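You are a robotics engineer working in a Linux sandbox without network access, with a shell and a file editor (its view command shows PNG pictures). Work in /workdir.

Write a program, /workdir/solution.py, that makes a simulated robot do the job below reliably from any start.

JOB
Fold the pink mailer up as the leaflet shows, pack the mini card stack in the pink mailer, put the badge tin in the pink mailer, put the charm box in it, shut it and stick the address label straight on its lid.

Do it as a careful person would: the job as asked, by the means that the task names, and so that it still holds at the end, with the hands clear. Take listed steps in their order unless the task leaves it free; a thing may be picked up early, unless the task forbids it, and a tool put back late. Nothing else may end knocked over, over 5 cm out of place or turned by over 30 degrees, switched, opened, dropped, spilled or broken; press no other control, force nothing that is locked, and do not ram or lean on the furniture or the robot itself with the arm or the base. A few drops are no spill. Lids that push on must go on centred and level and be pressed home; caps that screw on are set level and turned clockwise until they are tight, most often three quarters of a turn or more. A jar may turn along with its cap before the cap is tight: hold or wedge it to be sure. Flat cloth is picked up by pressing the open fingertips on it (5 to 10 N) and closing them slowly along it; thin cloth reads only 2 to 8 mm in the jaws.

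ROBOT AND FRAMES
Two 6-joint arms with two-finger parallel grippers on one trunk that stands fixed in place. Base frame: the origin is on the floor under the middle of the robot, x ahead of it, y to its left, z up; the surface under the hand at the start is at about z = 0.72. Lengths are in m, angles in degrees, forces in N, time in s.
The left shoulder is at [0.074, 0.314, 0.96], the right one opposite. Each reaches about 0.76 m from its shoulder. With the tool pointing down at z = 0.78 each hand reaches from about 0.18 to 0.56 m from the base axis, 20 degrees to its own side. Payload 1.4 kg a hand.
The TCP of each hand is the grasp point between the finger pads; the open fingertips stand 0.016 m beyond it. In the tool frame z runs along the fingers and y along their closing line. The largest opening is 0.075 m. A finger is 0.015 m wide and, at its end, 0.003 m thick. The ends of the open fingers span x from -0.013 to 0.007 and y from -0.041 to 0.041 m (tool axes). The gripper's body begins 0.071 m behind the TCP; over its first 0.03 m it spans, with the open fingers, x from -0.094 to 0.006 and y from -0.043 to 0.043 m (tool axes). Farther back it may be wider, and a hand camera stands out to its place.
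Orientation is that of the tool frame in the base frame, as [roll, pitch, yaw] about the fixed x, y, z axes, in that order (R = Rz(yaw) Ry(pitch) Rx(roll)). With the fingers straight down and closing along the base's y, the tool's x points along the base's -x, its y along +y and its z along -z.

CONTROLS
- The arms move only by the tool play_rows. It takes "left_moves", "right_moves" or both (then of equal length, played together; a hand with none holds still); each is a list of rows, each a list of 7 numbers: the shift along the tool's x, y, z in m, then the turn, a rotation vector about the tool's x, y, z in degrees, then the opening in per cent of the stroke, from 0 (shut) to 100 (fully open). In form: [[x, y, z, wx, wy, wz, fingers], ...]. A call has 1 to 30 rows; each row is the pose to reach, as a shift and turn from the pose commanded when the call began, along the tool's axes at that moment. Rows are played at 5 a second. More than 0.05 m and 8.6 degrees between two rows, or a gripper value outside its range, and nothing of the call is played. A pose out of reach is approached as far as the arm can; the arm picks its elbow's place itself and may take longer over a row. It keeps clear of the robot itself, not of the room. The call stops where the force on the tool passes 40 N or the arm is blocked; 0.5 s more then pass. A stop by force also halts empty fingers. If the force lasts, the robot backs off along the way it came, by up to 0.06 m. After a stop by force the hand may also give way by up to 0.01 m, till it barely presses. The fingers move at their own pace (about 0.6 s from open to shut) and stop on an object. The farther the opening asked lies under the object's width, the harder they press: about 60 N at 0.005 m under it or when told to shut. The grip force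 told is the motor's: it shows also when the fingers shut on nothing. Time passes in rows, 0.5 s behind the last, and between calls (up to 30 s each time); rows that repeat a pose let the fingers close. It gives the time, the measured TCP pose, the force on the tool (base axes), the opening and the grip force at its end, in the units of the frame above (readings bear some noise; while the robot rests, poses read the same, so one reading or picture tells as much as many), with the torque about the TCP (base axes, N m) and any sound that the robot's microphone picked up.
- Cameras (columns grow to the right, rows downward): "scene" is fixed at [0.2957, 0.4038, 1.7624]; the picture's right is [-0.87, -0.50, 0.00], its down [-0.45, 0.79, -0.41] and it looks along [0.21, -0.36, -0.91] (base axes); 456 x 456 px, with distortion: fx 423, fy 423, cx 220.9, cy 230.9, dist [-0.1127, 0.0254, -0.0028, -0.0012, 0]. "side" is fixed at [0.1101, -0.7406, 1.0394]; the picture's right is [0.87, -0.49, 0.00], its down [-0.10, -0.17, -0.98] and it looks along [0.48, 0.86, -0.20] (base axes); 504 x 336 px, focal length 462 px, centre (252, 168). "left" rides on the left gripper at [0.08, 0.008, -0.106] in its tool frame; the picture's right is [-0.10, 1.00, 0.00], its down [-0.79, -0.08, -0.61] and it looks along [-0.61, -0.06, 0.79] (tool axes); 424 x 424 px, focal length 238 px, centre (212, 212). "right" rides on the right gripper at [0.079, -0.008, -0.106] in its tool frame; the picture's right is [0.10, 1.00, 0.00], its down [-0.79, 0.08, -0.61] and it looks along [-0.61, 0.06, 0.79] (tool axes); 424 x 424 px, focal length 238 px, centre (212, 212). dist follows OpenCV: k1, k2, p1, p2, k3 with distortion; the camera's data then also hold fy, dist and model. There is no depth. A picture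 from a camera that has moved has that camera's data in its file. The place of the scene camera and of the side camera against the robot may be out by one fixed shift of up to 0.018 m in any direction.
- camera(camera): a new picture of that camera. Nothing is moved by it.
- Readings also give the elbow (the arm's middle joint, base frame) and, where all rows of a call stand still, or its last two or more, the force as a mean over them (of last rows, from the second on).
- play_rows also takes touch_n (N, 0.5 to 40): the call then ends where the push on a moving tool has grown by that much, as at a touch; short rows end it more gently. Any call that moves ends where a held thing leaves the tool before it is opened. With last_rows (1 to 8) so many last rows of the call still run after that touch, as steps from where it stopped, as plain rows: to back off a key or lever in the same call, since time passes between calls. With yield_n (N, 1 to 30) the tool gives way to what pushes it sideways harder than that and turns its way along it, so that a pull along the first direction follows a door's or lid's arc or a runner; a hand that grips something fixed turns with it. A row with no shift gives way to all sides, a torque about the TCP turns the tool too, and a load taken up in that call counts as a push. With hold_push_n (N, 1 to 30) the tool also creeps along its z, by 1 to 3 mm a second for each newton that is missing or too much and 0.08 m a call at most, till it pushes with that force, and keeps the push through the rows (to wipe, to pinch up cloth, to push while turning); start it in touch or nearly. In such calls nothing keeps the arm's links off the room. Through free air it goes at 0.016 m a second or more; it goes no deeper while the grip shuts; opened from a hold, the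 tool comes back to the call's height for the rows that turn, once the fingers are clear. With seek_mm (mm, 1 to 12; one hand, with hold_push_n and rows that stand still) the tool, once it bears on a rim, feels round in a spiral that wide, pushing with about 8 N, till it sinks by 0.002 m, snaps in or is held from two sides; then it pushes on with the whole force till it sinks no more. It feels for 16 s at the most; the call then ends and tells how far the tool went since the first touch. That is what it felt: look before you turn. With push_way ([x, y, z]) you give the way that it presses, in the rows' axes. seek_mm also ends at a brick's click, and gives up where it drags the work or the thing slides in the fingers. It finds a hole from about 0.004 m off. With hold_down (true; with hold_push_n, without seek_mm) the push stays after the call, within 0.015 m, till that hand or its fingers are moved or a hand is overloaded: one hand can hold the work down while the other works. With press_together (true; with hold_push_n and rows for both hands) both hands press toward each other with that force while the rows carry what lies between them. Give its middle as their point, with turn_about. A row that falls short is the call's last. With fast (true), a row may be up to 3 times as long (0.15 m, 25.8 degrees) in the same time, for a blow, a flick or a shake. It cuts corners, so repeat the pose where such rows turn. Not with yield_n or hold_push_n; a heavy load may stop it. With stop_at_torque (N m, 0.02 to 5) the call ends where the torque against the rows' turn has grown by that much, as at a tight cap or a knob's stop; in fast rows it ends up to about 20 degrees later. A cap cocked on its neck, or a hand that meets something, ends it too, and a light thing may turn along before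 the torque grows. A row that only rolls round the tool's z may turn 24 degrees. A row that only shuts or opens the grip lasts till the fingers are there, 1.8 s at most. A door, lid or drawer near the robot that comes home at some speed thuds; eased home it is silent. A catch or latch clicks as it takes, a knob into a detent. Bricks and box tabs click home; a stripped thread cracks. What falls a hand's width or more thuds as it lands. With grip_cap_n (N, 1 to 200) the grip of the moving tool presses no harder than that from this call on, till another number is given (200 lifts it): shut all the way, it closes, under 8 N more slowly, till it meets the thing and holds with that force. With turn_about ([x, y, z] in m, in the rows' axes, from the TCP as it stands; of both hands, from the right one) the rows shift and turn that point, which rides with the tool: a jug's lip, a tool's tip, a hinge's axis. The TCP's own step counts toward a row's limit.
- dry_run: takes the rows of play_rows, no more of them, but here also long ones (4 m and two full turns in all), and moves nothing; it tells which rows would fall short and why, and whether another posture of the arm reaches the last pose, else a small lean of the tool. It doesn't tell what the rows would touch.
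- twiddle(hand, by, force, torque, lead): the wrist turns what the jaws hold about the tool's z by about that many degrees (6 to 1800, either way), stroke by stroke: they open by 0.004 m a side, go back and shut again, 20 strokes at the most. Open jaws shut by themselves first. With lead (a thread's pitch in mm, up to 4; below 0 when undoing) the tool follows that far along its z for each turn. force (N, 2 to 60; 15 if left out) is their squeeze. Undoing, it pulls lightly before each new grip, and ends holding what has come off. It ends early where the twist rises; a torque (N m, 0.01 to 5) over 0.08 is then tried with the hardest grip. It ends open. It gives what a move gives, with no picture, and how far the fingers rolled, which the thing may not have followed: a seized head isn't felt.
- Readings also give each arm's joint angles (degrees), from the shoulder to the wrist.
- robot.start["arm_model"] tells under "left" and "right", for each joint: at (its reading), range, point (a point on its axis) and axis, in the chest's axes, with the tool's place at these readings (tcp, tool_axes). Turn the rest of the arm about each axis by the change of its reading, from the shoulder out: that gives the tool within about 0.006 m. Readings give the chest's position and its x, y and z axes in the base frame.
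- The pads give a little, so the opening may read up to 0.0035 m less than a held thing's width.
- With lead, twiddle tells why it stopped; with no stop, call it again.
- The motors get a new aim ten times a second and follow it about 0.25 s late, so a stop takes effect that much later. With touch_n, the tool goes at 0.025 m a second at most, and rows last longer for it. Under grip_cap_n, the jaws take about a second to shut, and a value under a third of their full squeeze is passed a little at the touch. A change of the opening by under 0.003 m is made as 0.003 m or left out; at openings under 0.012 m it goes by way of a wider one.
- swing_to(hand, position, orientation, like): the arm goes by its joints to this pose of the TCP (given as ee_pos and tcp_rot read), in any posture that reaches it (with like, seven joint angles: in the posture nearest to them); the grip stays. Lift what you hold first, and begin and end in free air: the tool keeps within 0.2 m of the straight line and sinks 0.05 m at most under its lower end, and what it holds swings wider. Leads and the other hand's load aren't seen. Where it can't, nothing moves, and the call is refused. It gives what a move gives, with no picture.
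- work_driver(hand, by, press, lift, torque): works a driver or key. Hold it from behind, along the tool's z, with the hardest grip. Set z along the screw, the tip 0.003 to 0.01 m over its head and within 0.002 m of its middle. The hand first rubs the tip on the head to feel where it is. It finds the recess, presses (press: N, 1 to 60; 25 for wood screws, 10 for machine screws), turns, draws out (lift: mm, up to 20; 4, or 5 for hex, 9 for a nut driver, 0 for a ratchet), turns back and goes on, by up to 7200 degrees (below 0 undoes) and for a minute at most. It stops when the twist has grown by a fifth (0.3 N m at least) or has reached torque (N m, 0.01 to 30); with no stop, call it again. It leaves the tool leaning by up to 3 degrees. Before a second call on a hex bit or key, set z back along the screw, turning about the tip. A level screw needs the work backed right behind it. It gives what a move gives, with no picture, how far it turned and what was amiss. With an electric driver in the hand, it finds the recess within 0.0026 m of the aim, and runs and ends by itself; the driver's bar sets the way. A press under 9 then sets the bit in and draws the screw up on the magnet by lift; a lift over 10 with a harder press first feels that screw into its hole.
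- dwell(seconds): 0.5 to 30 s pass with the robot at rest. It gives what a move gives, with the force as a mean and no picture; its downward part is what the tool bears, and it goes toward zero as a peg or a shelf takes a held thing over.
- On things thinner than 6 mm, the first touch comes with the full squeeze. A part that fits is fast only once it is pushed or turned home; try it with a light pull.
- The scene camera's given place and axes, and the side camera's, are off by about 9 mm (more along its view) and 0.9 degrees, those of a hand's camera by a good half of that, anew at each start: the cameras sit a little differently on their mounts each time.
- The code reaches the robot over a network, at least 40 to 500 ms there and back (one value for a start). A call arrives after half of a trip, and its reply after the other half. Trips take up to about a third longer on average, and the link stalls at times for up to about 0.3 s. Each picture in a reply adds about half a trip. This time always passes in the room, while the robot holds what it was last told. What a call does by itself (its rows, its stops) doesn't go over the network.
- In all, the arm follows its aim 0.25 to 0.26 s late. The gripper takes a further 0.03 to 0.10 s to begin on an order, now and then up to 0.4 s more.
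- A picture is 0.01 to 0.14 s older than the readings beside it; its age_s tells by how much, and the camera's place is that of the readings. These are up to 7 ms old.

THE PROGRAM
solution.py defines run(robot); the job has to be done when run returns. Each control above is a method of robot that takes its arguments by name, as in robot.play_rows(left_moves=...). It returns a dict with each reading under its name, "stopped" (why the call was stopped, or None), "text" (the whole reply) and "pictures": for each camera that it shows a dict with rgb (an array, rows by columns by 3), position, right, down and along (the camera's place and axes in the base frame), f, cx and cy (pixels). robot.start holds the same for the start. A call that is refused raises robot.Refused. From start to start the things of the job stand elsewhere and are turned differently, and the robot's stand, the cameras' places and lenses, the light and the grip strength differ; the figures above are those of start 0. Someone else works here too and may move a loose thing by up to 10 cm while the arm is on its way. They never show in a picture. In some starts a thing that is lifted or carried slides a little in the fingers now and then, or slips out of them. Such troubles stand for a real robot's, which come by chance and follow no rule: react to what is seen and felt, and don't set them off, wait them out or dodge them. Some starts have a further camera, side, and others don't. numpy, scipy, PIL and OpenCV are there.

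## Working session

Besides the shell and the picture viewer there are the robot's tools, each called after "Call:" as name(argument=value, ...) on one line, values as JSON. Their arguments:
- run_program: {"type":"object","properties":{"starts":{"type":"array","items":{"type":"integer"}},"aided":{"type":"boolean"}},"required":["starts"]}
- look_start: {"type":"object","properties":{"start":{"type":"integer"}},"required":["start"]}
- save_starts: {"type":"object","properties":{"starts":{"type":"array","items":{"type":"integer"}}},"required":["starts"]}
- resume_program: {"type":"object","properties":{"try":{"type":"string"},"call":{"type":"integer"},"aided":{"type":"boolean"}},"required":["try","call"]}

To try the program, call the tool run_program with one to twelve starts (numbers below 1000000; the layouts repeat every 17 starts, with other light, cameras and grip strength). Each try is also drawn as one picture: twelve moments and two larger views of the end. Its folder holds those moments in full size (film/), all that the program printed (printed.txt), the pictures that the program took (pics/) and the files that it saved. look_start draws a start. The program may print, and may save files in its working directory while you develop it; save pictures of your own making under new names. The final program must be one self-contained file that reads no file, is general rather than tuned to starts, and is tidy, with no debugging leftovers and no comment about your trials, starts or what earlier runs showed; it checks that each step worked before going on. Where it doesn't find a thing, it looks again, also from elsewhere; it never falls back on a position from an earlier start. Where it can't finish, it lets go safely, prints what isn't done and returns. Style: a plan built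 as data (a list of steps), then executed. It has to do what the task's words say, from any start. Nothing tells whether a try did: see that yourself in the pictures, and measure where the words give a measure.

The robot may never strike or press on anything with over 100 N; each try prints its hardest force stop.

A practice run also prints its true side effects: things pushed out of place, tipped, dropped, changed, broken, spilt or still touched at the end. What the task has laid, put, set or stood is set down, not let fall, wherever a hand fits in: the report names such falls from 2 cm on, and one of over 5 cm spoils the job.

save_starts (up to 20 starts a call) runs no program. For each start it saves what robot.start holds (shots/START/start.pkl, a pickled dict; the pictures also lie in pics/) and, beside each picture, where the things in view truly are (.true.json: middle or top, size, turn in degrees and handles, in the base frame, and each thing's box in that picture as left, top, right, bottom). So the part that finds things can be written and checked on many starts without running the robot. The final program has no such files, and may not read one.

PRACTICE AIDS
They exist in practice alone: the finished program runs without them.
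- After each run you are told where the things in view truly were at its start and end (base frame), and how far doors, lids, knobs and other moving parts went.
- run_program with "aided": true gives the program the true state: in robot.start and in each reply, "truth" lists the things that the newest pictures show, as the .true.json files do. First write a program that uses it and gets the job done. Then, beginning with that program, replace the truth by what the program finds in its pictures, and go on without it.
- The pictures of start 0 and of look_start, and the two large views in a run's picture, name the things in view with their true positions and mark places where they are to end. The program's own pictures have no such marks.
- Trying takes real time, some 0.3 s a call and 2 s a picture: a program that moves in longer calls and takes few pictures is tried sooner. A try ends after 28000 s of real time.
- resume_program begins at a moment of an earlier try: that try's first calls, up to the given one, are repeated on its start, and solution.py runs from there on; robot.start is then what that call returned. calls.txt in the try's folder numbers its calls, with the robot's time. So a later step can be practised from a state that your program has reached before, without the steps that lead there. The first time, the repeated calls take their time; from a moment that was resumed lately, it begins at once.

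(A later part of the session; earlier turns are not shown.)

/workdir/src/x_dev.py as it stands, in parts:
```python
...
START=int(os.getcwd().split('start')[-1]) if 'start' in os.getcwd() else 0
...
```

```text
truly, at the end (base frame, m): pink mailer middle [0.43, -0.16, 0.721], turned -99.0 degrees; mini card stack middle [0.433, -0.169, 0.731], turned -100.0 degrees; badge tin middle [0.432, -0.191, 0.747], turned -24.0 degrees; charm box middle [0.431, -0.196, 0.763], turned -105.0 degrees; address label middle [0.418, -0.18, 0.784], turned -104.0 degrees; label feeder middle [0.424, -0.313, 0.757], turned -101.0 degrees; gift project board middle [0.438, 0.353, 0.723], turned 77.0 degrees; pink mailer right wall top middle [0.417, -0.244, 0.785], turned to 90.0 degrees (shut 90.0, open 0.0); pink mailer right front ear middle [0.388, -0.239, 0.752], turned to 89.5 degrees (shut 90.0, open 0.0); pink mailer right outer wall middle [0.416, -0.247, 0.753], turned to 89.6 degrees (shut 90.0, open 0.0); pink mailer right inner wall middle [0.417, -0.24, 0.754], turned to 89.3 degrees (shut 90.0, open 0.0); pink mailer right lid wing middle [0.42, -0.232, 0.76], turned to 100.4 degrees (shut 90.0, open 0.0); pink mailer right back ear middle [0.445, -0.248, 0.751], turned to 89.5 degrees (shut 90.0, open 0.0); pink mailer lid middle [0.431, -0.16, 0.782], turned to 91.5 degrees (shut 90.0, open 0.0); pink mailer front wall middle [0.379, -0.151, 0.753], turned to 89.3 degrees (shut 90.0, open 0.0); pink mailer tuck flap middle [0.382, -0.152, 0.752], turned to 88.1 degrees (shut 90.0, open 0.0)
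truly, parts that move: pink mailer front wall turns from 90 (shut) to 0 (open) degrees: 0 at the start, 0 to 137.4 on the way, 89.3 at the end; pink mailer right front ear turns from 90 (shut) to 0 (open) degrees: -0 at the start, -5.1 to 153.2 on the way, 89.5 at the end; pink mailer left inner wall turns from 90 (shut) to 0 (open) degrees: -0 at the start, -0.2 to 111.7 on the way, 94.5 at the end; pink mailer left front ear turns from 90 (shut) to 0 (open) degrees: -0 at the start, -5.1 to 156.5 on the way, 89.5 at the end; pink mailer right outer wall turns from 90 (shut) to 0 (open) degrees: -0 at the start, -0 to 90.4 on the way, 89.6 at the end; pink mailer left wall top turns from 90 (shut) to 0 (open) degrees: -0 at the start, -0.2 to 99 on the way, 84.8 at the end; pink mailer right wall top turns from 90 (shut) to 0 (open) degrees: -0 at the start, -0.1 to 99.7 on the way, 90 at the end; pink mailer left outer wall turns from 90 (shut) to 0 (open) degrees: -0 at the start, -0.2 to 90.5 on the way, 89.6 at the end
Trouble as I tried to loosen the front wall: a move ended early (stopped in row 7 (left hand): the force on the tool passed its limit at 40 N (the readings are from after the stop); the commanded pose is now the measured one)
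Trouble as I tried to shut the lid: a move ended early (stopped in row 6 (right hand): the held thing left the tool; the commanded pose is now the measured one)

start 28: the program ran to its end; ended at 1523 s after 780 calls; force stops 0; side effects: none; picture: runs/051_start28/film.png
truly, at the start (base frame, m): pink mailer middle [0.309, -0.099, 0.721], turned -96.0 degrees; mini card stack middle [0.588, 0.169, 0.734], turned -105.0 degrees; pink mailer inside top [0.313, -0.099, 0.723], turned -96.0 degrees; badge tin middle [0.497, 0.179, 0.734], turned -119.0 degrees; charm box middle [0.421, 0.236, 0.734], turned -114.0 degrees; address label middle [0.422, -0.469, 0.795], turned -90.0 degrees; pink mailer right back ear middle [0.379, -0.214, 0.721], turned to 0.0 degrees (shut 90.0, open 0.0); pink mailer back wall middle [0.392, -0.107, 0.721], turned to -0.0 degrees (shut 90.0, open 0.0); pink mailer right outer wall middle [0.297, -0.218, 0.721], turned to -0.0 degrees (shut 90.0, open 0.0); pink mailer right lid wing middle [0.463, -0.214, 0.721], turned to 0.0 degrees (shut 90.0, open 0.0); pink mailer right wall top middle [0.294, -0.253, 0.721], turned to -0.0 degrees (shut 90.0, open 0.0); pink mailer lid middle [0.472, -0.115, 0.721], turned to -0.0 degrees (shut 90.0, open 0.0); pink mailer right inner wall middle [0.29, -0.287, 0.721], turned to -0.0 degrees (shut 90.0, open 0.0); pink mailer right front ear middle [0.217, -0.198, 0.721], turned to -0.0 degrees (shut 90.0, open 0.0); pink mailer front wall middle [0.226, -0.091, 0.721], turned to 0.0 degrees (shut 90.0, open 0.0); pink mailer tuck flap middle [0.55, -0.122, 0.721], turned to -0.0 degrees (shut 90.0, open 0.0)
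truly, at the end (base frame, m): pink mailer middle [0.372, -0.04, 0.721], turned -81.0 degrees; mini card stack middle [0.379, -0.042, 0.731], turned -81.0 degrees; pink mailer inside top [0.376, -0.039, 0.723], turned -81.0 degrees; badge tin middle [0.38, -0.04, 0.747], turned -180.0 degrees; charm box middle [0.382, -0.046, 0.763], turned 100.0 degrees; address label middle [0.365, -0.062, 0.784], turned -84.0 degrees; label feeder middle [0.466, -0.469, 0.757], turned -90.0 degrees; gift project board middle [0.506, 0.207, 0.723], turned -109.0 degrees
truly, parts that move: pink mailer right back ear turns from 90 (shut) to 0 (open) degrees: 0 at the start, -22.6 to 152.9 on the way, 89.5 at the end; pink mailer back wall turns from 90 (shut) to 0 (open) degrees: -0 at the start, -0.1 to 144.6 on the way, 91.2 at the end; pink mailer right outer wall turns from 90 (shut) to 0 (open) degrees: -0 at the start, -0 to 90.4 on the way, 89.6 at the end; pink mailer right lid wing turns from 90 (shut) to 0 (open) degrees: 0 at the start, 0 to 171.6 on the way, 101.8 at the end; pink mailer right wall top turns from 90 (shut) to 0 (open) degrees: -0 at the start, -0.1 to 99.6 on the way, 93 at the end; pink mailer lid turns from 90 (shut) to 0 (open) degrees: -0 at the start, -11.1 to 91.5 on the way, 91.5 at the end; pink mailer right inner wall turns from 90 (shut) to 0 (open) degrees: -0 at the start, -0 to 110.2 on the way, 86.4 at the end; pink mailer right front ear turns from 90 (shut) to 0 (open) degrees: -0 at the start, -8 to 154.3 on the way, 89.5 at the end
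Trouble as I tried to fold the right back ear in: the arms cannot get at the work
Trouble as I tried to fold the left front ear in: it has not come out as it should
Trouble as I tried to shut the lid: a move ended early (stopped in row 5 (right hand): the held thing left the tool; the commanded pose is now the measured one)

start 30: the program ran to its end; ended at 1695 s after 779 calls; force stops 0; side effects: none; picture: runs/051_start30/film.png
truly, at the start (base frame, m): pink mailer middle [0.333, -0.207, 0.721], turned -116.0 degrees; mini card stack middle [0.4, 0.168, 0.734], turned 100.0 degrees; pink mailer inside top [0.337, -0.208, 0.723], turned -116.0 degrees; badge tin middle [0.488, 0.197, 0.734], turned 86.0 degrees; charm box middle [0.58, 0.176, 0.734], turned 91.0 degrees; address label middle [0.439, -0.551, 0.795], turned -80.0 degrees; pink mailer front wall middle [0.259, -0.17, 0.721], turned to 0.0 degrees (shut 90.0, open 0.0); pink mailer right front ear middle [0.212, -0.267, 0.721], turned to -0.0 degrees (shut 90.0, open 0.0); pink mailer left front ear middle [0.308, -0.074, 0.721], turned to -0.0 degrees (shut 90.0, open 0.0); pink mailer right outer wall middle [0.28, -0.314, 0.721], turned to -0.0 degrees (shut 90.0, open 0.0); pink mailer left outer wall middle [0.387, -0.099, 0.721], turned to -0.0 degrees (shut 90.0, open 0.0); pink mailer back wall middle [0.408, -0.244, 0.721], turned to -0.0 degrees (shut 90.0, open 0.0); pink mailer right wall top middle [0.264, -0.345, 0.721], turned to -0.0 degrees (shut 90.0, open 0.0); pink mailer left wall top middle [0.402, -0.068, 0.721], turned to -0.0 degrees (shut 90.0, open 0.0); pink mailer right back ear middle [0.358, -0.339, 0.721], turned to 0.0 degrees (shut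 90.0, open 0.0); pink mailer left back ear middle [0.454, -0.147, 0.721], turned to 0.0 degrees (shut 90.0, open 0.0)
truly, at the end (base frame, m): pink mailer middle [0.423, -0.257, 0.721], turned -106.0 degrees; mini card stack middle [0.432, -0.252, 0.731], turned 73.0 degrees; pink mailer inside top [0.427, -0.258, 0.723], turned -106.0 degrees; badge tin middle [0.433, -0.262, 0.747], turned -26.0 degrees; charm box middle [0.43, -0.269, 0.763], turned 74.0 degrees; address label middle [0.439, -0.551, 0.795], turned -80.0 degrees; pink mailer right lid wing middle [0.416, -0.33, 0.825], turned to 102.3 degrees (shut 90.0, open 0.0); pink mailer right wall top middle [0.399, -0.339, 0.784], turned to 93.8 degrees (shut 90.0, open 0.0); label feeder middle [0.482, -0.543, 0.757], turned -80.0 degrees; pink mailer right front ear middle [0.371, -0.331, 0.752], turned to 89.4 degrees (shut 90.0, open 0.0); pink mailer right outer wall middle [0.398, -0.342, 0.753], turned to 89.6 degrees (shut 90.0, open 0.0); pink mailer right inner wall middle [0.4, -0.336, 0.753], turned to 85.5 degrees (shut 90.0, open 0.0); pink mailer right back ear middle [0.426, -0.347, 0.751], turned to 89.5 degrees (shut 90.0, open 0.0); pink mailer tuck flap middle [0.414, -0.255, 0.881], turned to 67.7 degrees (shut 90.0, open 0.0); pink mailer lid middle [0.456, -0.267, 0.832], turned to 17.3 degrees (shut 90.0, open 0.0); pink mailer front wall middle [0.373, -0.243, 0.753], turned to 89.5 degrees (shut 90.0, open 0.0)
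truly, parts that move: pink mailer front wall turns from 90 (shut) to 0 (open) degrees: 0 at the start, 0 to 138.4 on the way, 89.5 at the end; pink mailer right front ear turns from 90 (shut) to 0 (open) degrees: -0 at the start, -7.2 to 148.9 on the way, 89.4 at the end; pink mailer left front ear turns from 90 (shut) to 0 (open) degrees: -0 at the start, -7.2 to 156.1 on the way, 89.5 at the end; pink mailer right outer wall turns from 90 (shut) to 0 (open) degrees: -0 at the start, -0 to 90.4 on the way, 89.6 at the end; pink mailer left outer wall turns from 90 (shut) to 0 (open) degrees: -0 at the start, -0.1 to 90.6 on the way, 89.6 at the end; pink mailer back wall turns from 90 (shut) to 0 (open) degrees: -0 at the start, -0.1 to 145.8 on the way, 91.1 at the end; pink mailer right wall top turns from 90 (shut) to 0 (open) degrees: -0 at the start, -0.1 to 99.7 on the way, 93.8 at the end; pink mailer left wall top turns from 90 (shut) to 0 (open) degrees: -0 at the start, -0.6 to 99.1 on the way, 87.1 at the end
Trouble as I tried to roll the left inner wall in: the left hand cannot reach along its way
Trouble as I tried to roll the right inner wall in: a move fell short
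Trouble as I tried to shut the lid: a move ended early (stopped in row 6 (right hand): the held thing left the tool; the commanded pose is now the measured one)
Trouble as I tried to shut the lid: the arms cannot get at the work
Trouble as I tried to shut the lid: the arms cannot get at the work
Trouble as I tried to lay the label on the lid: the arms cannot get at the work
Trouble as I tried to lay the label on the lid: the arms cannot get at the work
Trouble as I tried to lay the label on the lid: the arms cannot get at the work
Trouble as I tried to press the label on: the label is not seen on the lid
Trouble as I tried to press the label on: the label is not seen on the lid
Trouble as I tried to press the label on: the label is not seen on the lid

start 31: the program ran to its end; ended at 1698 s after 801 calls; force stops 0; side effects: none; picture: runs/051_start31/film.png
truly, at the start (base frame, m): pink mailer middle [0.421, -0.03, 0.721], turned -114.0 degrees; mini card stack middle [0.392, 0.455, 0.734], turned 1.0 degrees; pink mailer inside top [0.425, -0.032, 0.723], turned -114.0 degrees; badge tin middle [0.407, 0.364, 0.734], turned -13.0 degrees; charm box middle [0.372, 0.276, 0.734], turned -8.0 degrees; address label middle [0.516, -0.315, 0.795], turned -88.0 degrees; gift project board middle [0.377, 0.366, 0.723], turned -3.0 degrees; pink mailer right inner wall middle [0.345, -0.203, 0.721], turned to -0.0 degrees (shut 90.0, open 0.0); pink mailer left front ear middle [0.39, 0.101, 0.721], turned to -0.0 degrees (shut 90.0, open 0.0); pink mailer right wall top middle [0.359, -0.172, 0.721], turned to -0.0 degrees (shut 90.0, open 0.0); label feeder middle [0.56, -0.313, 0.757], turned -88.0 degrees; pink mailer left inner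 wall middle [0.497, 0.142, 0.721], turned to -0.0 degrees (shut 90.0, open 0.0); pink mailer left wall top middle [0.484, 0.111, 0.721], turned to -0.0 degrees (shut 90.0, open 0.0); pink mailer left outer wall middle [0.47, 0.079, 0.721], turned to -0.0 degrees (shut 90.0, open 0.0); pink mailer right outer wall middle [0.373, -0.14, 0.721], turned to -0.0 degrees (shut 90.0, open 0.0); pink mailer front wall middle [0.345, 0.003, 0.721], turned to 0.0 degrees (shut 90.0, open 0.0)
truly, at the end (base frame, m): pink mailer middle [0.389, -0.045, 0.721], turned -85.0 degrees; mini card stack middle [0.396, -0.046, 0.731], turned -86.0 degrees; pink mailer inside top [0.393, -0.045, 0.723], turned -85.0 degrees; badge tin middle [0.395, -0.051, 0.747], turned 175.0 degrees; charm box middle [0.394, -0.054, 0.763], turned -82.0 degrees; address label middle [0.38, -0.065, 0.783], turned -84.0 degrees; gift project board middle [0.377, 0.366, 0.723], turned -3.0 degrees; label feeder middle [0.56, -0.313, 0.757], turned -88.0 degrees; pink mailer right wall top middle [0.397, -0.13, 0.784], turned to 93.3 degrees (shut 90.0, open 0.0); pink mailer right front ear middle [0.368, -0.133, 0.752], turned to 89.5 degrees (shut 90.0, open 0.0)
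truly, parts that move: pink mailer right inner wall turns from 90 (shut) to 0 (open) degrees: -0 at the start, -0.1 to 120.9 on the way, 86.1 at the end; pink mailer left front ear turns from 90 (shut) to 0 (open) degrees: -0 at the start, -6.6 to 157 on the way, 89.5 at the end; pink mailer right wall top turns from 90 (shut) to 0 (open) degrees: -0 at the start, -0.1 to 99.5 on the way, 93.3 at the end; pink mailer left inner wall turns from 90 (shut) to 0 (open) degrees: -0 at the start, -0 to 111.5 on the way, 92.8 at the end; pink mailer left wall top turns from 90 (shut) to 0 (open) degrees: -0 at the start, -0.1 to 99.3 on the way, 86.4 at the end; pink mailer left outer wall turns from 90 (shut) to 0 (open) degrees: -0 at the start, -0 to 90.5 on the way, 89.6 at the end; pink mailer right outer wall turns from 90 (shut) to 0 (open) degrees: -0 at the start, -0 to 90.5 on the way, 89.6 at the end; pink mailer front wall turns from 90 (shut) to 0 (open) degrees: 0 at the start, 0 to 138.1 on the way, 89.2 at the end
Trouble as I tried to roll the right inner wall in: it has not come out as it should
Trouble as I tried to roll the right inner wall in: 141.94410447884144 is not a number from 0 to 100
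Trouble as I tried to roll the right inner wall in: 126.79311147081994 is not a number from 0 to 100

start 33: the program ran to its end; ended at 1613 s after 797 calls; force stops 0; side effects: none; picture: runs/051_start33/film.png
truly, at the start (base frame, m): pink mailer middle [0.285, -0.21, 0.721], turned -79.0 degrees; mini card stack middle [0.438, 0.1, 0.734], turned -175.0 degrees; pink mailer inside top [0.289, -0.21, 0.723], turned -79.0 degrees; badge tin middle [0.416, 0.19, 0.734], turned 171.0 degrees; charm box middle [0.445, 0.28, 0.734], turned 176.0 degrees; address label middle [0.376, -0.505, 0.795], turned -78.0 degrees; pink mailer left outer wall middle [0.263, -0.093, 0.721], turned to -0.0 degrees (shut 90.0, open 0.0); pink mailer back wall middle [0.367, -0.195, 0.721], turned to -0.0 degrees (shut 90.0, open 0.0); pink mailer front wall middle [0.204, -0.226, 0.721], turned to 0.0 degrees (shut 90.0, open 0.0); pink mailer left back ear middle [0.345, -0.09, 0.721], turned to 0.0 degrees (shut 90.0, open 0.0); pink mailer left front ear middle [0.185, -0.12, 0.721], turned to -0.0 degrees (shut 90.0, open 0.0); pink mailer left wall top middle [0.256, -0.058, 0.721], turned to -0.0 degrees (shut 90.0, open 0.0); pink mailer left inner wall middle [0.25, -0.025, 0.721], turned to -0.0 degrees (shut 90.0, open 0.0); pink mailer right outer wall middle [0.307, -0.328, 0.721], turned to -0.0 degrees (shut 90.0, open 0.0); pink mailer right back ear middle [0.385, -0.301, 0.721], turned to 0.0 degrees (shut 90.0, open 0.0); pink mailer lid middle [0.447, -0.18, 0.721], turned to -0.0 degrees (shut 90.0, open 0.0)
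truly, at the end (base frame, m): pink mailer middle [0.434, -0.268, 0.721], turned -114.0 degrees; mini card stack middle [0.444, -0.261, 0.731], turned 66.0 degrees; pink mailer inside top [0.438, -0.27, 0.723], turned -114.0 degrees; badge tin middle [0.439, -0.266, 0.747], turned -175.0 degrees; charm box middle [0.439, -0.27, 0.763], turned 66.0 degrees; address label middle [0.376, -0.505, 0.795], turned -78.0 degrees; label feeder middle [0.419, -0.496, 0.757], turned -78.0 degrees; pink mailer right lid wing middle [0.414, -0.338, 0.823], turned to 101.7 degrees (shut 90.0, open 0.0); pink mailer right wall top middle [0.399, -0.346, 0.784], turned to 92.3 degrees (shut 90.0, open 0.0); pink mailer right outer wall middle [0.397, -0.349, 0.753], turned to 89.6 degrees (shut 90.0, open 0.0); pink mailer right front ear middle [0.372, -0.333, 0.752], turned to 89.4 degrees (shut 90.0, open 0.0); pink mailer right inner wall middle [0.4, -0.342, 0.754], turned to 87.0 degrees (shut 90.0, open 0.0); pink mailer right back ear middle [0.425, -0.357, 0.751], turned to 89.5 degrees (shut 90.0, open 0.0); pink mailer tuck flap middle [0.421, -0.262, 0.879], turned to 64.1 degrees (shut 90.0, open 0.0); pink mailer lid middle [0.463, -0.281, 0.831], turned to 20.4 degrees (shut 90.0, open 0.0); pink mailer front wall middle [0.387, -0.247, 0.753], turned to 89.5 degrees (shut 90.0, open 0.0)
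truly, parts that move: pink mailer left outer wall turns from 90 (shut) to 0 (open) degrees: -0 at the start, -0 to 90.6 on the way, 89.6 at the end; pink mailer back wall turns from 90 (shut) to 0 (open) degrees: -0 at the start, -0.1 to 146.1 on the way, 91.2 at the end; pink mailer front wall turns from 90 (shut) to 0 (open) degrees: 0 at the start, 0 to 138.5 on the way, 89.5 at the end; pink mailer left back ear turns from 90 (shut) to 0 (open) degrees: 0 at the start, -26.9 to 151.1 on the way, 89.5 at the end; pink mailer left front ear turns from 90 (shut) to 0 (open) degrees: -0 at the start, -7.3 to 156.7 on the way, 89.4 at the end; pink mailer left wall top turns from 90 (shut) to 0 (open) degrees: -0 at the start, -0.1 to 99.2 on the way, 83.5 at the end; pink mailer left inner wall turns from 90 (shut) to 0 (open) degrees: -0 at the start, -0 to 100 on the way, 95.8 at the end; pink mailer right outer wall turns from 90 (shut) to 0 (open) degrees: -0 at the start, -0 to 90.5 on the way, 89.6 at the end
Trouble as I tried to loosen the front wall: a move fell short
Trouble as I tried to pack the mini card stack: the mini card stack is not seen in the mailer
Trouble as I tried to shut the lid: a move ended early (stopped in row 6 (right hand): the held thing left the tool; the commanded pose is now the measured one)
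Trouble as I tried to shut the lid: the arms cannot get at the work
Trouble as I tried to shut the lid: the arms cannot get at the work
Trouble as I tried to lay the label on the lid: the arms cannot get at the work
Trouble as I tried to lay the label on the lid: the arms cannot get at the work
Trouble as I tried to lay the label on the lid: the arms cannot get at the work
Trouble as I tried to press the label on: the label is not seen on the lid
Trouble as I tried to press the label on: the label is not seen on the lid
Trouble as I tried to press the label on: the label is not seen on the lid
```

View /workdir/runs/051_start20/film.png

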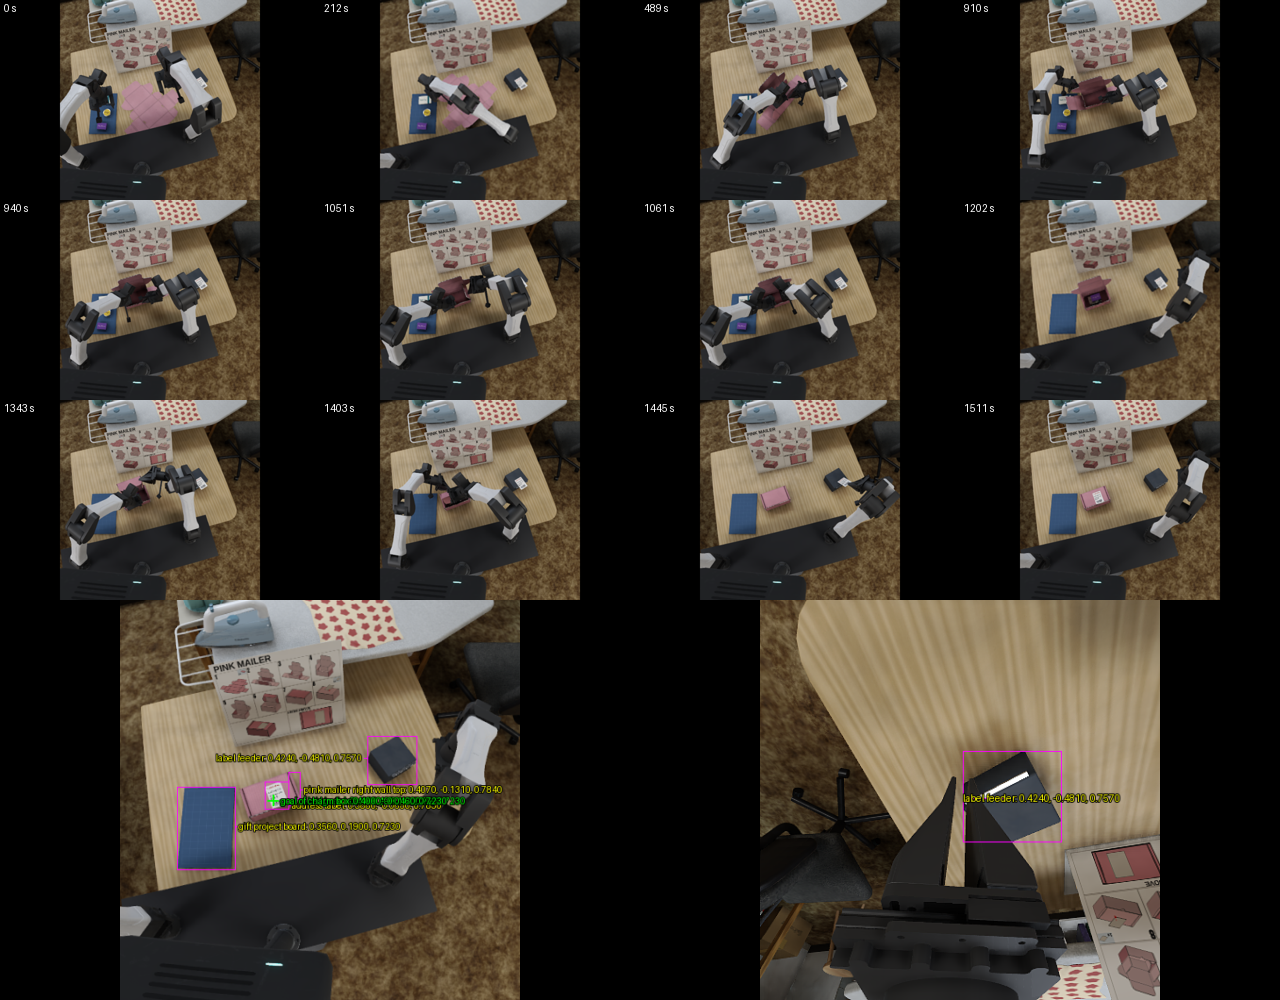

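```bash
cd /workdir
grep -h SOUND runs/051_start20/out.txt | cut -c1-260 | head -14; for s in 20 19 35; do echo "== $s"; awk '/^>> shut the lid/{p=1} /^>> lay the label/{p=0} p' runs/051_start$s/out.txt | grep -v " back tip" | sed -E 's/ (fw|lfe|lbe|low|lwt|liw|rfe|rbe|row|rwt|riw)~?=[-0-9.]+//g' | cut -c1-230 | head -24; done
```

```text
   SOUND #433 ['heard: click']
   SOUND #504 ['heard: click']
== 20
>> shut the lid [58 min, cpu 111 s]
   thread right 0.2s room 8 effort 1 {} 90/90/35 92/83/35
   thread left 0.4s room 7 effort 11 {'leaflet': (-3, 18), 'mailer': (-4, 8)} 0/-115/60
   look #653 70 0.69 d[ 0.7 -2.3 -0.1  0.4  0.4  0.2] moved[-2.2 -2.   0.1] ±1.3±4(89) tf=58±3(59)±4(89)±4(89)±2(90)±4(91)±4(89) llw=103±5(103)±4(89)±4(89)±4(90)±4(94)±4(85) rlw=103±5(103)
   look #657 46 0.81 d[ 0.  -0.4  1.1 -0.3  0.2  0.5] moved[-0.7  1.9  0.3] ±3.6±3(89) tf=58±2(59)±4(89)±4(89)±4(90)±4(91)±4(89) llw=103±5(103)±4(89)±4(89)±4(90)±4(94)±4(85)
#659 t1396 shut tip[ 66.4 -10.1 184.2] err[-0.  -0.1  0.5] F[5.8 0.9 1.4] w74.7 lag [3. 0.] | [399. -46. 721.] 7.0 0 llw=103 bw=89 rlw=103 tf=60
#661 t1398 shut tip[ 42.5  -9.7 165.1] err[ 0.3  0.3 -1.3] F[2.6 0.1 3.5] w74.7 lag [6. 1.] | [399. -46. 721.] 7.0 0 llw=103 bw=91 rlw=103 l=8.7 tf=83
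#663 t1401 shut tip[ 14.4  -9.4 138.4] err[-2.   0.6 -2.7] F[2.8 0.4 3.4] w43.0 lag [8. 2.] | [399. -46. 721.] 8.0 0 llw=103 bw=91 rlw=103 l=11 tf=115
#665 t1403 shut tip[-13.7  -9.4 120.2] err[0.6 0.5 4.2] F[ 0.3 -1.1  4.4] w32.3 lag [11.  2.] | [399. -46. 721.] 8.0 0 llw=103 bw=91 rlw=103 l=38 tf=115
#667 t1405 shut tip[-26.5  -9.1  93.7] err[-0.3  0.9  0.8] F[-2.8 -0.8  6.2] w31.9 lag [12.  2.] | [401. -44. 721.] 8.0 0 llw=103 bw=91 rlw=103 l=59 tf=115
#669 t1408 shut tip[-26.5  -7.2  81.7] err[12.2  2.9  9.5] F[-3.  -1.4  3.8] w56.1 lag [31.  6.] | [401. -44. 721.] 8.0 0 llw=103 bw=91 rlw=103 l=64 tf=106
#671 t1409 shut tip[-42.1  -8.3  61.1] err[ 7.8  1.7 -2.3] F[0.4 1.2 3.6] w75.0 lag [33.  7.] | [397. -47. 721.] 7.0 0 llw=103 bw=91 rlw=103 l=91 tf=88
   thread right 0.2s room 31 effort 0 {} 112/-38/24
   look #678 119 0.73 d[ 1.4  0.5  0.5 -0.3  0.2 -0. ] moved[-0.7  0.1 -0.5] ±2.7±4(89) bw=93±2(91) l=88±6(91) tf=100±6(88)±4(89)±4(90)±2(90)±4(90)±4(89) llw=103±5(103)±4(89)±4(90)±2(90)±4(94)±4(86) rlw=103±5(103)
   RESCUE {'tf': (100, 88.1)}
#678 t1424 done | [397. -47. 721.] 7.0 0 llw=103 bw~=91 rlw~=103 l=91 tf=88
   things mcs[ 6.  8. 11.] 89/0 bt[ 4. -1. 27.] -10/0 cb[ 3. -1. 43.] -90/0 al[ -69. -443.   75.] -79/0
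CHECKPOINT #679 t1426 shut the lid
== 19
>> shut the lid [59 min, cpu 121 s]
   thread right 0.2s room 8 effort 1 {} 90/90/40 92/84/40
   thread left 0.4s room 6 effort 5 {'mailer': (-1, 18)} -40/-115/60
   look #672 118 0.60 d[ 0.8  0.4  1.1 -0.1  0.1 -0.7] moved[ 1.1  0.1 -0.8] ±1.8±2(89) tf=59±2(60)±4(89)±4(89)±4(90)±4(87)±4(93) llw=97±1(103)±4(89)±4(89)±4(90)±4(94)±4(85) rlw=103±5(103)
   look #676 55 0.83 d[ 1.   0.9  0.9 -0.3  0.1  0.3] moved[0.2 0.5 1. ] ±3.6±2(89) tf=58±2(60)±4(89)±4(89)±4(90)±4(87)±4(93) llw=97±5(103)±4(89)±4(89)±4(90)±4(94)±4(85) rlw=103±5(103)
#678 t1367 shut tip[ 70.   -9.9 182.1] err[ 1.1 -0.  -1.8] F[ 4.5  0.3 -0.5] w74.6 lag [6. 1.] | [383. -71. 721.] 7.0 0 bw=89 l=-0.5 rlw=103 llw=103 tf=60
#680 t1369 shut tip[ 44.8  -9.  166.9] err[2.4 0.9 0.3] F[2.6 0.4 2.1] w74.6 lag [8. 1.] | [383. -71. 721.] 7.0 0 bw=91 l=9 rlw=103 llw=103 tf=78
#682 t1371 shut tip[ 17.2  -9.1 141.2] err[ 0.5  0.9 -0.2] F[2.7 0.1 4. ] w43.8 lag [10.  2.] | [383. -71. 721.] 7.0 0 bw=90 l=7.8 rlw=103 llw=103 tf=115
   STOP #683 stopped in row 7 (right hand): the held thing left the tool; the commanded pose is now the measured one []
   TROUBLE a move ended early (stopped in row 7 (right hand): the held thing left the tool; the commanded pose is now the measured one)
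#685 t1375 then | [385. -70. 721.] 8.0 0 bw=91 l=36 rlw=103 llw=103 tf=115
   look #689 64 0.00 d[-126.4  199.8    0.9   -0.3   -0.    33.3] moved[ 0.  0. -0.] ±4.5±4(90) bw=89±4(91) tf=80±6(69)±4(89)±4(90)±4(90)±4(87)±4(93) llw=97±5(103)±4(89)±4(90)±4(90)±4(94)±4(85) rlw=103±5(102) l=32±6(19)
   look #689 64 0.00 d[-126.4  199.8    0.9   -0.3   -0.    33.3] moved[ 0.  0. -0.] ±4.5±4(90) bw=89±4(91) tf=80±6(69)±4(89)±4(90)±4(90)±4(87)±4(93) llw=97±5(103)±4(89)±4(90)±4(90)±4(94)±4(85) rlw=103±5(102) l=32±6(19)
   look #689 37 0.06 d[-51.5  87.3   1.5  -0.3  -0.   23.5] moved[   0.9 -135.1   -9.8] ±4.5±4(90) bw=89±4(91) tf=100±6(69)±4(89)±4(90)±4(90)±4(87)±4(93) llw=97±5(103)±4(89)±4(90)±4(90)±4(94)±4(85) rlw=103±5(102) l=28±6(19)
   LOOK FAILED
   RESCUE {'l': (0, 18.8), 'tf': (58, 68.6)}
   RESCUE [-126.4  199.8    0.9   -0.3   -0.    33.3]
   thread right 0.2s room 28 effort 0 {} 146/-19/36
   look #693 100 0.68 d[-0.6 -1.6 -0.4 -0.1 -0.   0.3] moved[-0.6 -1.6  0.3] ±1.7±2(90) bw=89±3(91) l=22±4(19) tf=70±2(69)±4(89)±4(90)±4(86)±4(93) llw=97±5(102)±4(89)±4(90)±4(94)±4(85) rlw=103±5(102)
>> shut the lid [61 min, cpu 125 s]
   thread right 0.2s room 10 effort 0 {} -90/90/5 -90/45/7
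   NO WAY left [ 422. -308.  -26.]
   NO WAY left [ 422. -308.  -26.]
   thread right 0.2s room 9 effort 0 {} -90/90/15 -89/72/16
== 35
>> shut the lid [60 min, cpu 171 s]
   thread right 0.2s room 8 effort 1 {} 90/90/30 91/81/30
   thread left 0.6s room 6 effort 4 {} -20/-115/60
   look #708 76 0.74 d[ 1.  -1.9  0.7  0.   0.4 -0.5] moved[-0.9 -0.8 -0.1] ±1.6±2(89) tf=58±3(60)±5(89)±4(89)±2(90)±4(88)±4(92) llw=99±1(102)±4(89)±4(89)±4(90)±4(94)±4(85) rlw=101±5(102)
   look #712 35 0.95 d[ 0.8 -0.5  0.3 -0.3  0.4  0.2] moved[-0.3  0.4  0.7] ±3.8±4(89) tf=58±2(60)±5(90)±4(89)±4(90)±4(88)±4(92) llw=99±5(102)±4(89)±4(89)±4(90)±4(94)±4(85) rlw=101±5(102)
#714 t1383 shut tip[ 68.7 -11.5 180.7] err[ 1.7 -1.5 -2.5] F[3.8 1.  1.5] w74.5 lag [6. 1.] | [397. -55. 721.] 7.0 0 bw=90 llw=102 rlw=102 tf=61
#716 t1385 shut tip[ 44.4 -10.7 165.1] err[ 3.1 -0.7 -0.2] F[4.9 0.5 2.2] w74.5 lag [8. 2.] | [397. -55. 721.] 7.0 0 bw=91 llw=102 l=9 rlw=102 tf=83
#718 t1387 shut tip[ 16.3 -10.5 140.1] err[-0.  -0.4 -0.4] F[4.1 1.2 3.4] w44.1 lag [10.  2.] | [397. -55. 721.] 7.0 0 bw=91 llw=101 l=8.0 rlw=102 tf=115
   STOP #719 stopped in row 6 (right hand): the held thing left the tool; the commanded pose is now the measured one []
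   TROUBLE a move ended early (stopped in row 6 (right hand): the held thing left the tool; the commanded pose is now the measured one)
#721 t1391 then | [397. -54. 721.] 7.0 0 bw=91 llw=101 l=32 rlw=102 tf=115
   SOUND #724 ['stops so far: 1, the hardest at 40 N']
   STOP #724 stopped in row 4 (right hand): the force on the tool passed its limit at 40 N (the readings are from after the stop); the commanded pose is now the measured one []
   SOUND #725 ['stops so far: 1, the hardest at 40 N']
   SOUND #726 ['stops so far: 1, the hardest at 40 N']
   SOUND #727 ['stops so far: 2, the hardest at 44 N']
   STOP #727 stopped in row 5 (right hand): the force on the tool passed its limit at 44 N (the readings are from after the stop); the commanded pose is now the measured one []
   look #730 48 0.84 d[-19.1   9.7   0.4  -0.3   0.4   0.2] moved[-9.3 -0.5  1. ] ±4.1±4(89) bw=88±3(90) tf=58±6(87)±5(90)±4(90)±3(90)±4(88)±4(92) llw=99±5(101)±4(89)±4(90)±4(90)±4(93)±4(86) rlw=101±5(102) l=-4±5(60)
   RESCUE {'l': (-4, 60.1), 'tf': (58, 86.8)}
   RESCUE [-19.1   9.7   0.4  -0.3   0.4   0.2]
   thread right 0.5s room 19 effort 0 {} -88/52/24
   look #733 63 0.55 d[-18.6  69.8   0.4  -0.2   0.2   0.4] moved[-21.8  27.8   2.4] ±4.8±4(90) bw=82±3(91) l=32±4(39) tf=100±6(77)±5(90)±4(90)±5(90)±4(87)±4(92) llw=99±5(101)±4(89)±4(90)±4(90)±4(93)±4(86) rlw=101±5(102)
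   look #734 63 0.75 d[-2.2 13.9  0.   0.  -0.   0.6] moved[ -3.5 -27.5   2.6] ±4.7±4(90) bw=89±4(91) l=61±6(40) tf=88±4(77)±5(90)±4(90)±5(90)±4(87)±4(92) llw=99±5(101)±4(89)±4(90)±4(90)±4(93)±4(86) rlw=101±5(102)
   look #734 102 0.58 d[-3.   6.   0.3 -0.  -0.   0.6] moved[-0.8 -7.9  0. ] ±2.6±4(90) bw=89±2(91) l=84±4(40) tf=78±3(77)±5(90)±4(90)±1(90)±4(87)±4(92) llw=99±5(101)±4(89)±4(90)±4(90)±4(93)±4(86) rlw=101±5(102)
```

```bash
cd /workdir; cat > dev/st.sh <<'E'
#!/bin/bash
# st.sh RUN START from-regex to-regex [n]
awk "/^>> $3/{p=1} /^>> $4/{p=0} p" /workdir/runs/$1_start$2/out.txt | grep -v -E "^CHECK|stops so far" | sed -E "s/ (${K:-NONE})~?=[-0-9.]+(±[0-9]+\([-0-9]+\))?//g" | cut -c1-${W:-200} | head -${5:-30}
E
chmod +x dev/st.sh; export K="fw|bw|lfe|lbe|low|lwt|liw|rfe|rbe|row|rwt|riw|llw|rlw|l|tf"; for s in 20 74 27 28 31 35 38; do echo "== $s"; dev/st.sh 051 $s "lay the label" XXX 60 | grep -E "found|peeled|in hand|laid|pinned|let go|things|TROUB|on lid|FAILED|RESC" | head -14; done
```

```text
== 20
   found #682 address label 0.88 [-1.6  1.2 -0.1]
#688 t1445 peeled tip[-111.6 -448.3  146.5] err[0.4 1.9 4.4] F[-0.1 -0.6 -1.8] w0.1 lag [5. 1.] | [397. -47. 721.] 7.0 0
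   label in hand 0.7177849801923409 [ 8.8 -0.9 -0.   0.   0.   0.7]
#698 t1466 laid tip[-40.1 -19.3  73.2] err[-2.  -1.6 -1.1] F[-0.   0.5  2.5] w0.1 lag [3. 0.] | [397. -47. 721.] 7.0 0
#700 t1468 pinned tip[ 18.7 -19.6  68.3] err[-1.9 -0.8  0.6] F[-0.2 -0.3  4.8] w0.0 lag [27.  4.] | [397. -47. 721.] 7.0 0
#703 t1473 let go tip[-62.1 -19.7 114.3] err[-2.3 -2.  -0.7] F[-0.4 -0.5 -2.4] w8.5 lag [5. 1.] | [397. -47. 721.] 7.0 0
   things mcs[ 6.  9. 11.] 89/0 bt[ 4. -1. 27.] -10/0 cb[ 3. -1. 43.] -90/0 al[-11. -19.  64.] -89/3
   label on lid 0.7457460055076 [-10.1  -0.6  -0.    0.    0.    1.5]
   things mcs[ 7.  8. 11.] 88/0 bt[ 5. -3. 27.] -10/0 cb[ 4. -2. 43.] -90/0 al[-10. -19.  63.] -89/3
== 74
   found #734 address label 0.79 [-5.2  0.9 -0.6]
#740 t1543 peeled tip[  15.1 -342.2  144.4] err[-0.3  1.6  1.4] F[ 0.6  1.4 -1.2] w0.3 lag [7. 1.] | [401. -57. 721.] 0.0 0
   label in hand 0.6675552117620152 [10.2 -3.3 -0.   0.  -0.  -0.7]
#749 t1562 laid tip[-37.9 -16.6  73.1] err[ 0.1 -0.5 -1.1] F[-0.2 -1.5  1.8] w0.3 lag [2. 0.] | [401. -57. 721.] 0.0 0
#751 t1565 pinned tip[ 21.4 -21.2  69.6] err[-0.4 -2.6  2.2] F[-2.7  2.3  5.8] w0.0 lag [30.  4.] | [401. -57. 721.] 0.0 0
#754 t1570 let go tip[-60.8 -17.6 115.4] err[-0.7 -1.4  0.7] F[ 0.8  0.1 -1.9] w8.4 lag [1. 0.] | [401. -57. 721.] 0.0 0
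   things mcs[ 8.  2. 11.] -89/0 bt[ 4.  2. 27.] -8/0 cb[ 3. -2. 43.] -87/0 al[ -7. -15.  64.] -87/3
   label on lid 0.687126756257688 [-7.5  2.5  0.  -0.  -0.   1.9]
   things mcs[ 7.  1. 11.] -89/0 bt[ 4.  1. 27.] -8/0 cb[ 2. -3. 43.] -87/0 al[ -8. -15.  64.] -87/3
== 27
   found #753 address label 0.55 [-0.1  0.9  1.5]
#759 t1509 peeled tip[ -68.1 -144.5  135.6] err[ 0.2  2.4 -7.6] F[ 1.1 -1.8 -1.6] w0.2 lag [18.  1.] | [ 430. -159.  721.] -9.0 0
   label in hand 0.7185136459807937 [ 6.4  1.1  0.   0.  -0.   0.5]
#767 t1523 laid tip[-35.2 -18.5  75.1] err[-0.5  1.2 -1.4] F[-0.2  0.6  1.1] w0.2 lag [3. 0.] | [ 430. -159.  721.] -9.0 0
#769 t1526 pinned tip[ 21.4 -17.6  67.9] err[-1.1  1.4 -1.2] F[-1.6 -1.7  5. ] w0.0 lag [16.  2.] | [ 430. -159.  721.] -9.0 0
#772 t1530 let go tip[-54.8 -18.4 113.2] err[-0.4  1.3 -4.9] F[ 1.5 -2.2 -2.5] w8.7 lag [9. 1.] | [ 430. -159.  721.] -9.0 0
   things mcs[  5. -10.  11.] -90/0 bt[  8. -31.  27.] -15/0 cb[  8. -36.  43.] 85/0 al[ -9. -23.  64.] 85/3
   label on lid 0.6898422258802588 [-9.9  2.1  0.  -0.   0.  -6.4]
   things mcs[ 4. -8. 11.] 89/0 bt[  7. -30.  27.] -15/0 cb[  7. -35.  43.] 84/0 al[ -9. -22.  64.] 85/3
== 28
   found #746 address label 0.77 [-3.1  0.7 -0.7]
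#752 t1462 peeled tip[ -68.1 -423.5  140.1] err[-0.8  1.   0.5] F[ 1.4  0.1 -2.9] w0.4 lag [6. 1.] | [372. -39. 721.] 10.0 0
   label in hand 0.6464747276364103 [ 3.7 -0.7  0.   0.  -0.  -1.8]
#760 t1478 laid tip[-34.5 -19.2  70.7] err[-1.3  0.  -1.2] F[ 0.1 -0.   1.8] w0.4 lag [5. 0.] | [372. -39. 721.] 10.0 0
#762 t1480 pinned tip[ 19.4 -19.4  68. ] err[-1.9 -0.6  0.1] F[ 0.5 -0.2  2.9] w0.0 lag [26.  4.] | [372. -40. 721.] 9.0 0
#765 t1485 let go tip[-55.1 -19.  111.6] err[-0.4  0.3 -1.2] F[ 0.1 -0.6 -2.3] w8.4 lag [7. 1.] | [372. -40. 721.] 9.0 0
   things mcs[ 7. -3. 11.] -90/0 bt[ 8. -1. 27.] -9/0 cb[ 9. -7. 43.] -89/0 al[-10. -21.  64.] 87/3
   label on lid 0.6839321851730346 [-10.3  -2.1   0.    0.   -0.   -4.2]
   things mcs[ 7. -3. 11.] -90/0 bt[ 8. -1. 27.] -9/0 cb[ 9. -7. 43.] -89/0 al[-10. -21.  64.] 87/3
== 31
   found #767 address label 0.72 [-3.1  1.7  0.2]
#773 t1638 peeled tip[  50.9 -277.1  145.1] err[-1.6  1.6 -0.6] F[ 0.2  0.5 -1.9] w0.3 lag [8. 1.] | [387. -46. 721.] 6.0 0
   label in hand 0.7350900677397857 [ 5.3 -2.5  0.  -0.  -0.  -1. ]
#780 t1652 laid tip[-34.9 -16.9  71.3] err[0.5 0.2 4.7] F[-1.9 -1.7  2.3] w0.3 lag [10.  2.] | [389. -45. 721.] 6.0 0
#782 t1655 pinned tip[ 19.1 -20.   67.3] err[-1.6 -0.9  1.5] F[0.8 1.8 5.9] w0.0 lag [30.  4.] | [389. -46. 721.] 6.0 0
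#785 t1660 let go tip[-59.3 -16.8 104.7] err[ 0.7  0.3 -0.8] F[ 0.6 -0.7 -1.7] w8.8 lag [7. 1.] | [389. -46. 721.] 6.0 0
   things mcs[ 8. -1. 11.] 88/0 bt[ 5. -6. 27.] -11/0 cb[ 4. -8. 43.] -88/0 al[-11. -18.  63.] -90/3
   RESCUE {'l': (83, 91.5)}
   label on lid 0.6936064932411278 [-10.7  -1.3  -0.   -0.    0.   -0. ]
   things mcs[ 7. -2. 11.] 89/0 bt[ 5. -7. 27.] -10/0 cb[ 4. -9. 43.] -87/0 al[-11. -19.  63.] -89/3
== 35
   found #780 address label 0.84 [1.3 0.4 0. ]
#786 t1496 peeled tip[ -31.7 -291.   141.1] err[-0.3 -0.9 -1.9] F[-0.5 -0.2 -2.2] w0.6 lag [9. 1.] | [ 421. -127.  721.] 18.0 0
   label in hand 0.37775826063032025 False
   TROUBLE the label is not in the fingers
   found #804 address label 0.71 [ 2.6 -1.7  4.4]
#810 t1548 peeled tip[ -48.  -287.   139.2] err[-1.4 -0.9  0.4] F[-1.6 -0.6 -1.3] w0.6 lag [7. 1.] | [ 421. -127.  721.] 18.0 0
   label in hand 0.7504767182783529 [ 0.8 -0.5  0.  -0.  -0.  -3.7]
#817 t1561 laid tip[-33.1 -20.4  70.3] err[-2.9 -0.2 -4.4] F[-1.4 -1.7  2.7] w0.6 lag [5. 1.] | [ 422. -127.  721.] 18.0 0
#819 t1564 pinned tip[ 23.4 -20.7  71.7] err[ 1.3 -1.7 -0. ] F[ 3.2 -3.3  2.9] w0.0 lag [30.  4.] | [ 422. -127.  721.] 18.0 0
#822 t1568 let go tip[-49.8 -20.5 119. ] err[-0.6 -0.3  2.4] F[-1.2 -1.  -2.9] w8.9 lag [4. 1.] | [ 421. -127.  721.] 18.0 0
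   things mcs[ 7.  4. 11.] -89/0 bt[ 6.  2. 27.] -9/0 cb[ 6. -6. 43.] 89/0 al[-12. -16.  64.] -89/3
   label on lid 0.7760726573681798 [-11.3   2.    0.   -0.    0.    0. ]
   things mcs[ 6.  4. 11.] -89/0 bt[ 6.  2. 27.] -9/0 cb[ 6. -7. 43.] 89/0 al[-12. -17.  64.] -89/3
== 38
   found #720 address label 0.82 [ 0.9  1.7 -0.3]
#726 t1475 peeled tip[  26.2 -359.4  139.8] err[-1.   0.  -1.2] F[ 0.   0.7 -1.7] w0.0 lag [8. 1.] | [415. -79. 721.] 4.0 0
   label in hand 0.18921178008248607 False
   TROUBLE the label is not in the fingers
   found #743 address label 0.11 False
   TROUBLE the address label is not seen
   RESCUE [  1.7 -12.6   1.6  -0.5  -0.    0.3]
   RESCUE [ 2.4 -7.8  1.  -0.1 -0.1 -0. ]
   found #777 address label 0.1 False
   TROUBLE the address label is not seen
   label on lid 0.10082138336001929 False
   TROUBLE the label is not seen on the lid
   label on lid 0.11034775102844918 False
   TROUBLE the label is not seen on the lid
```

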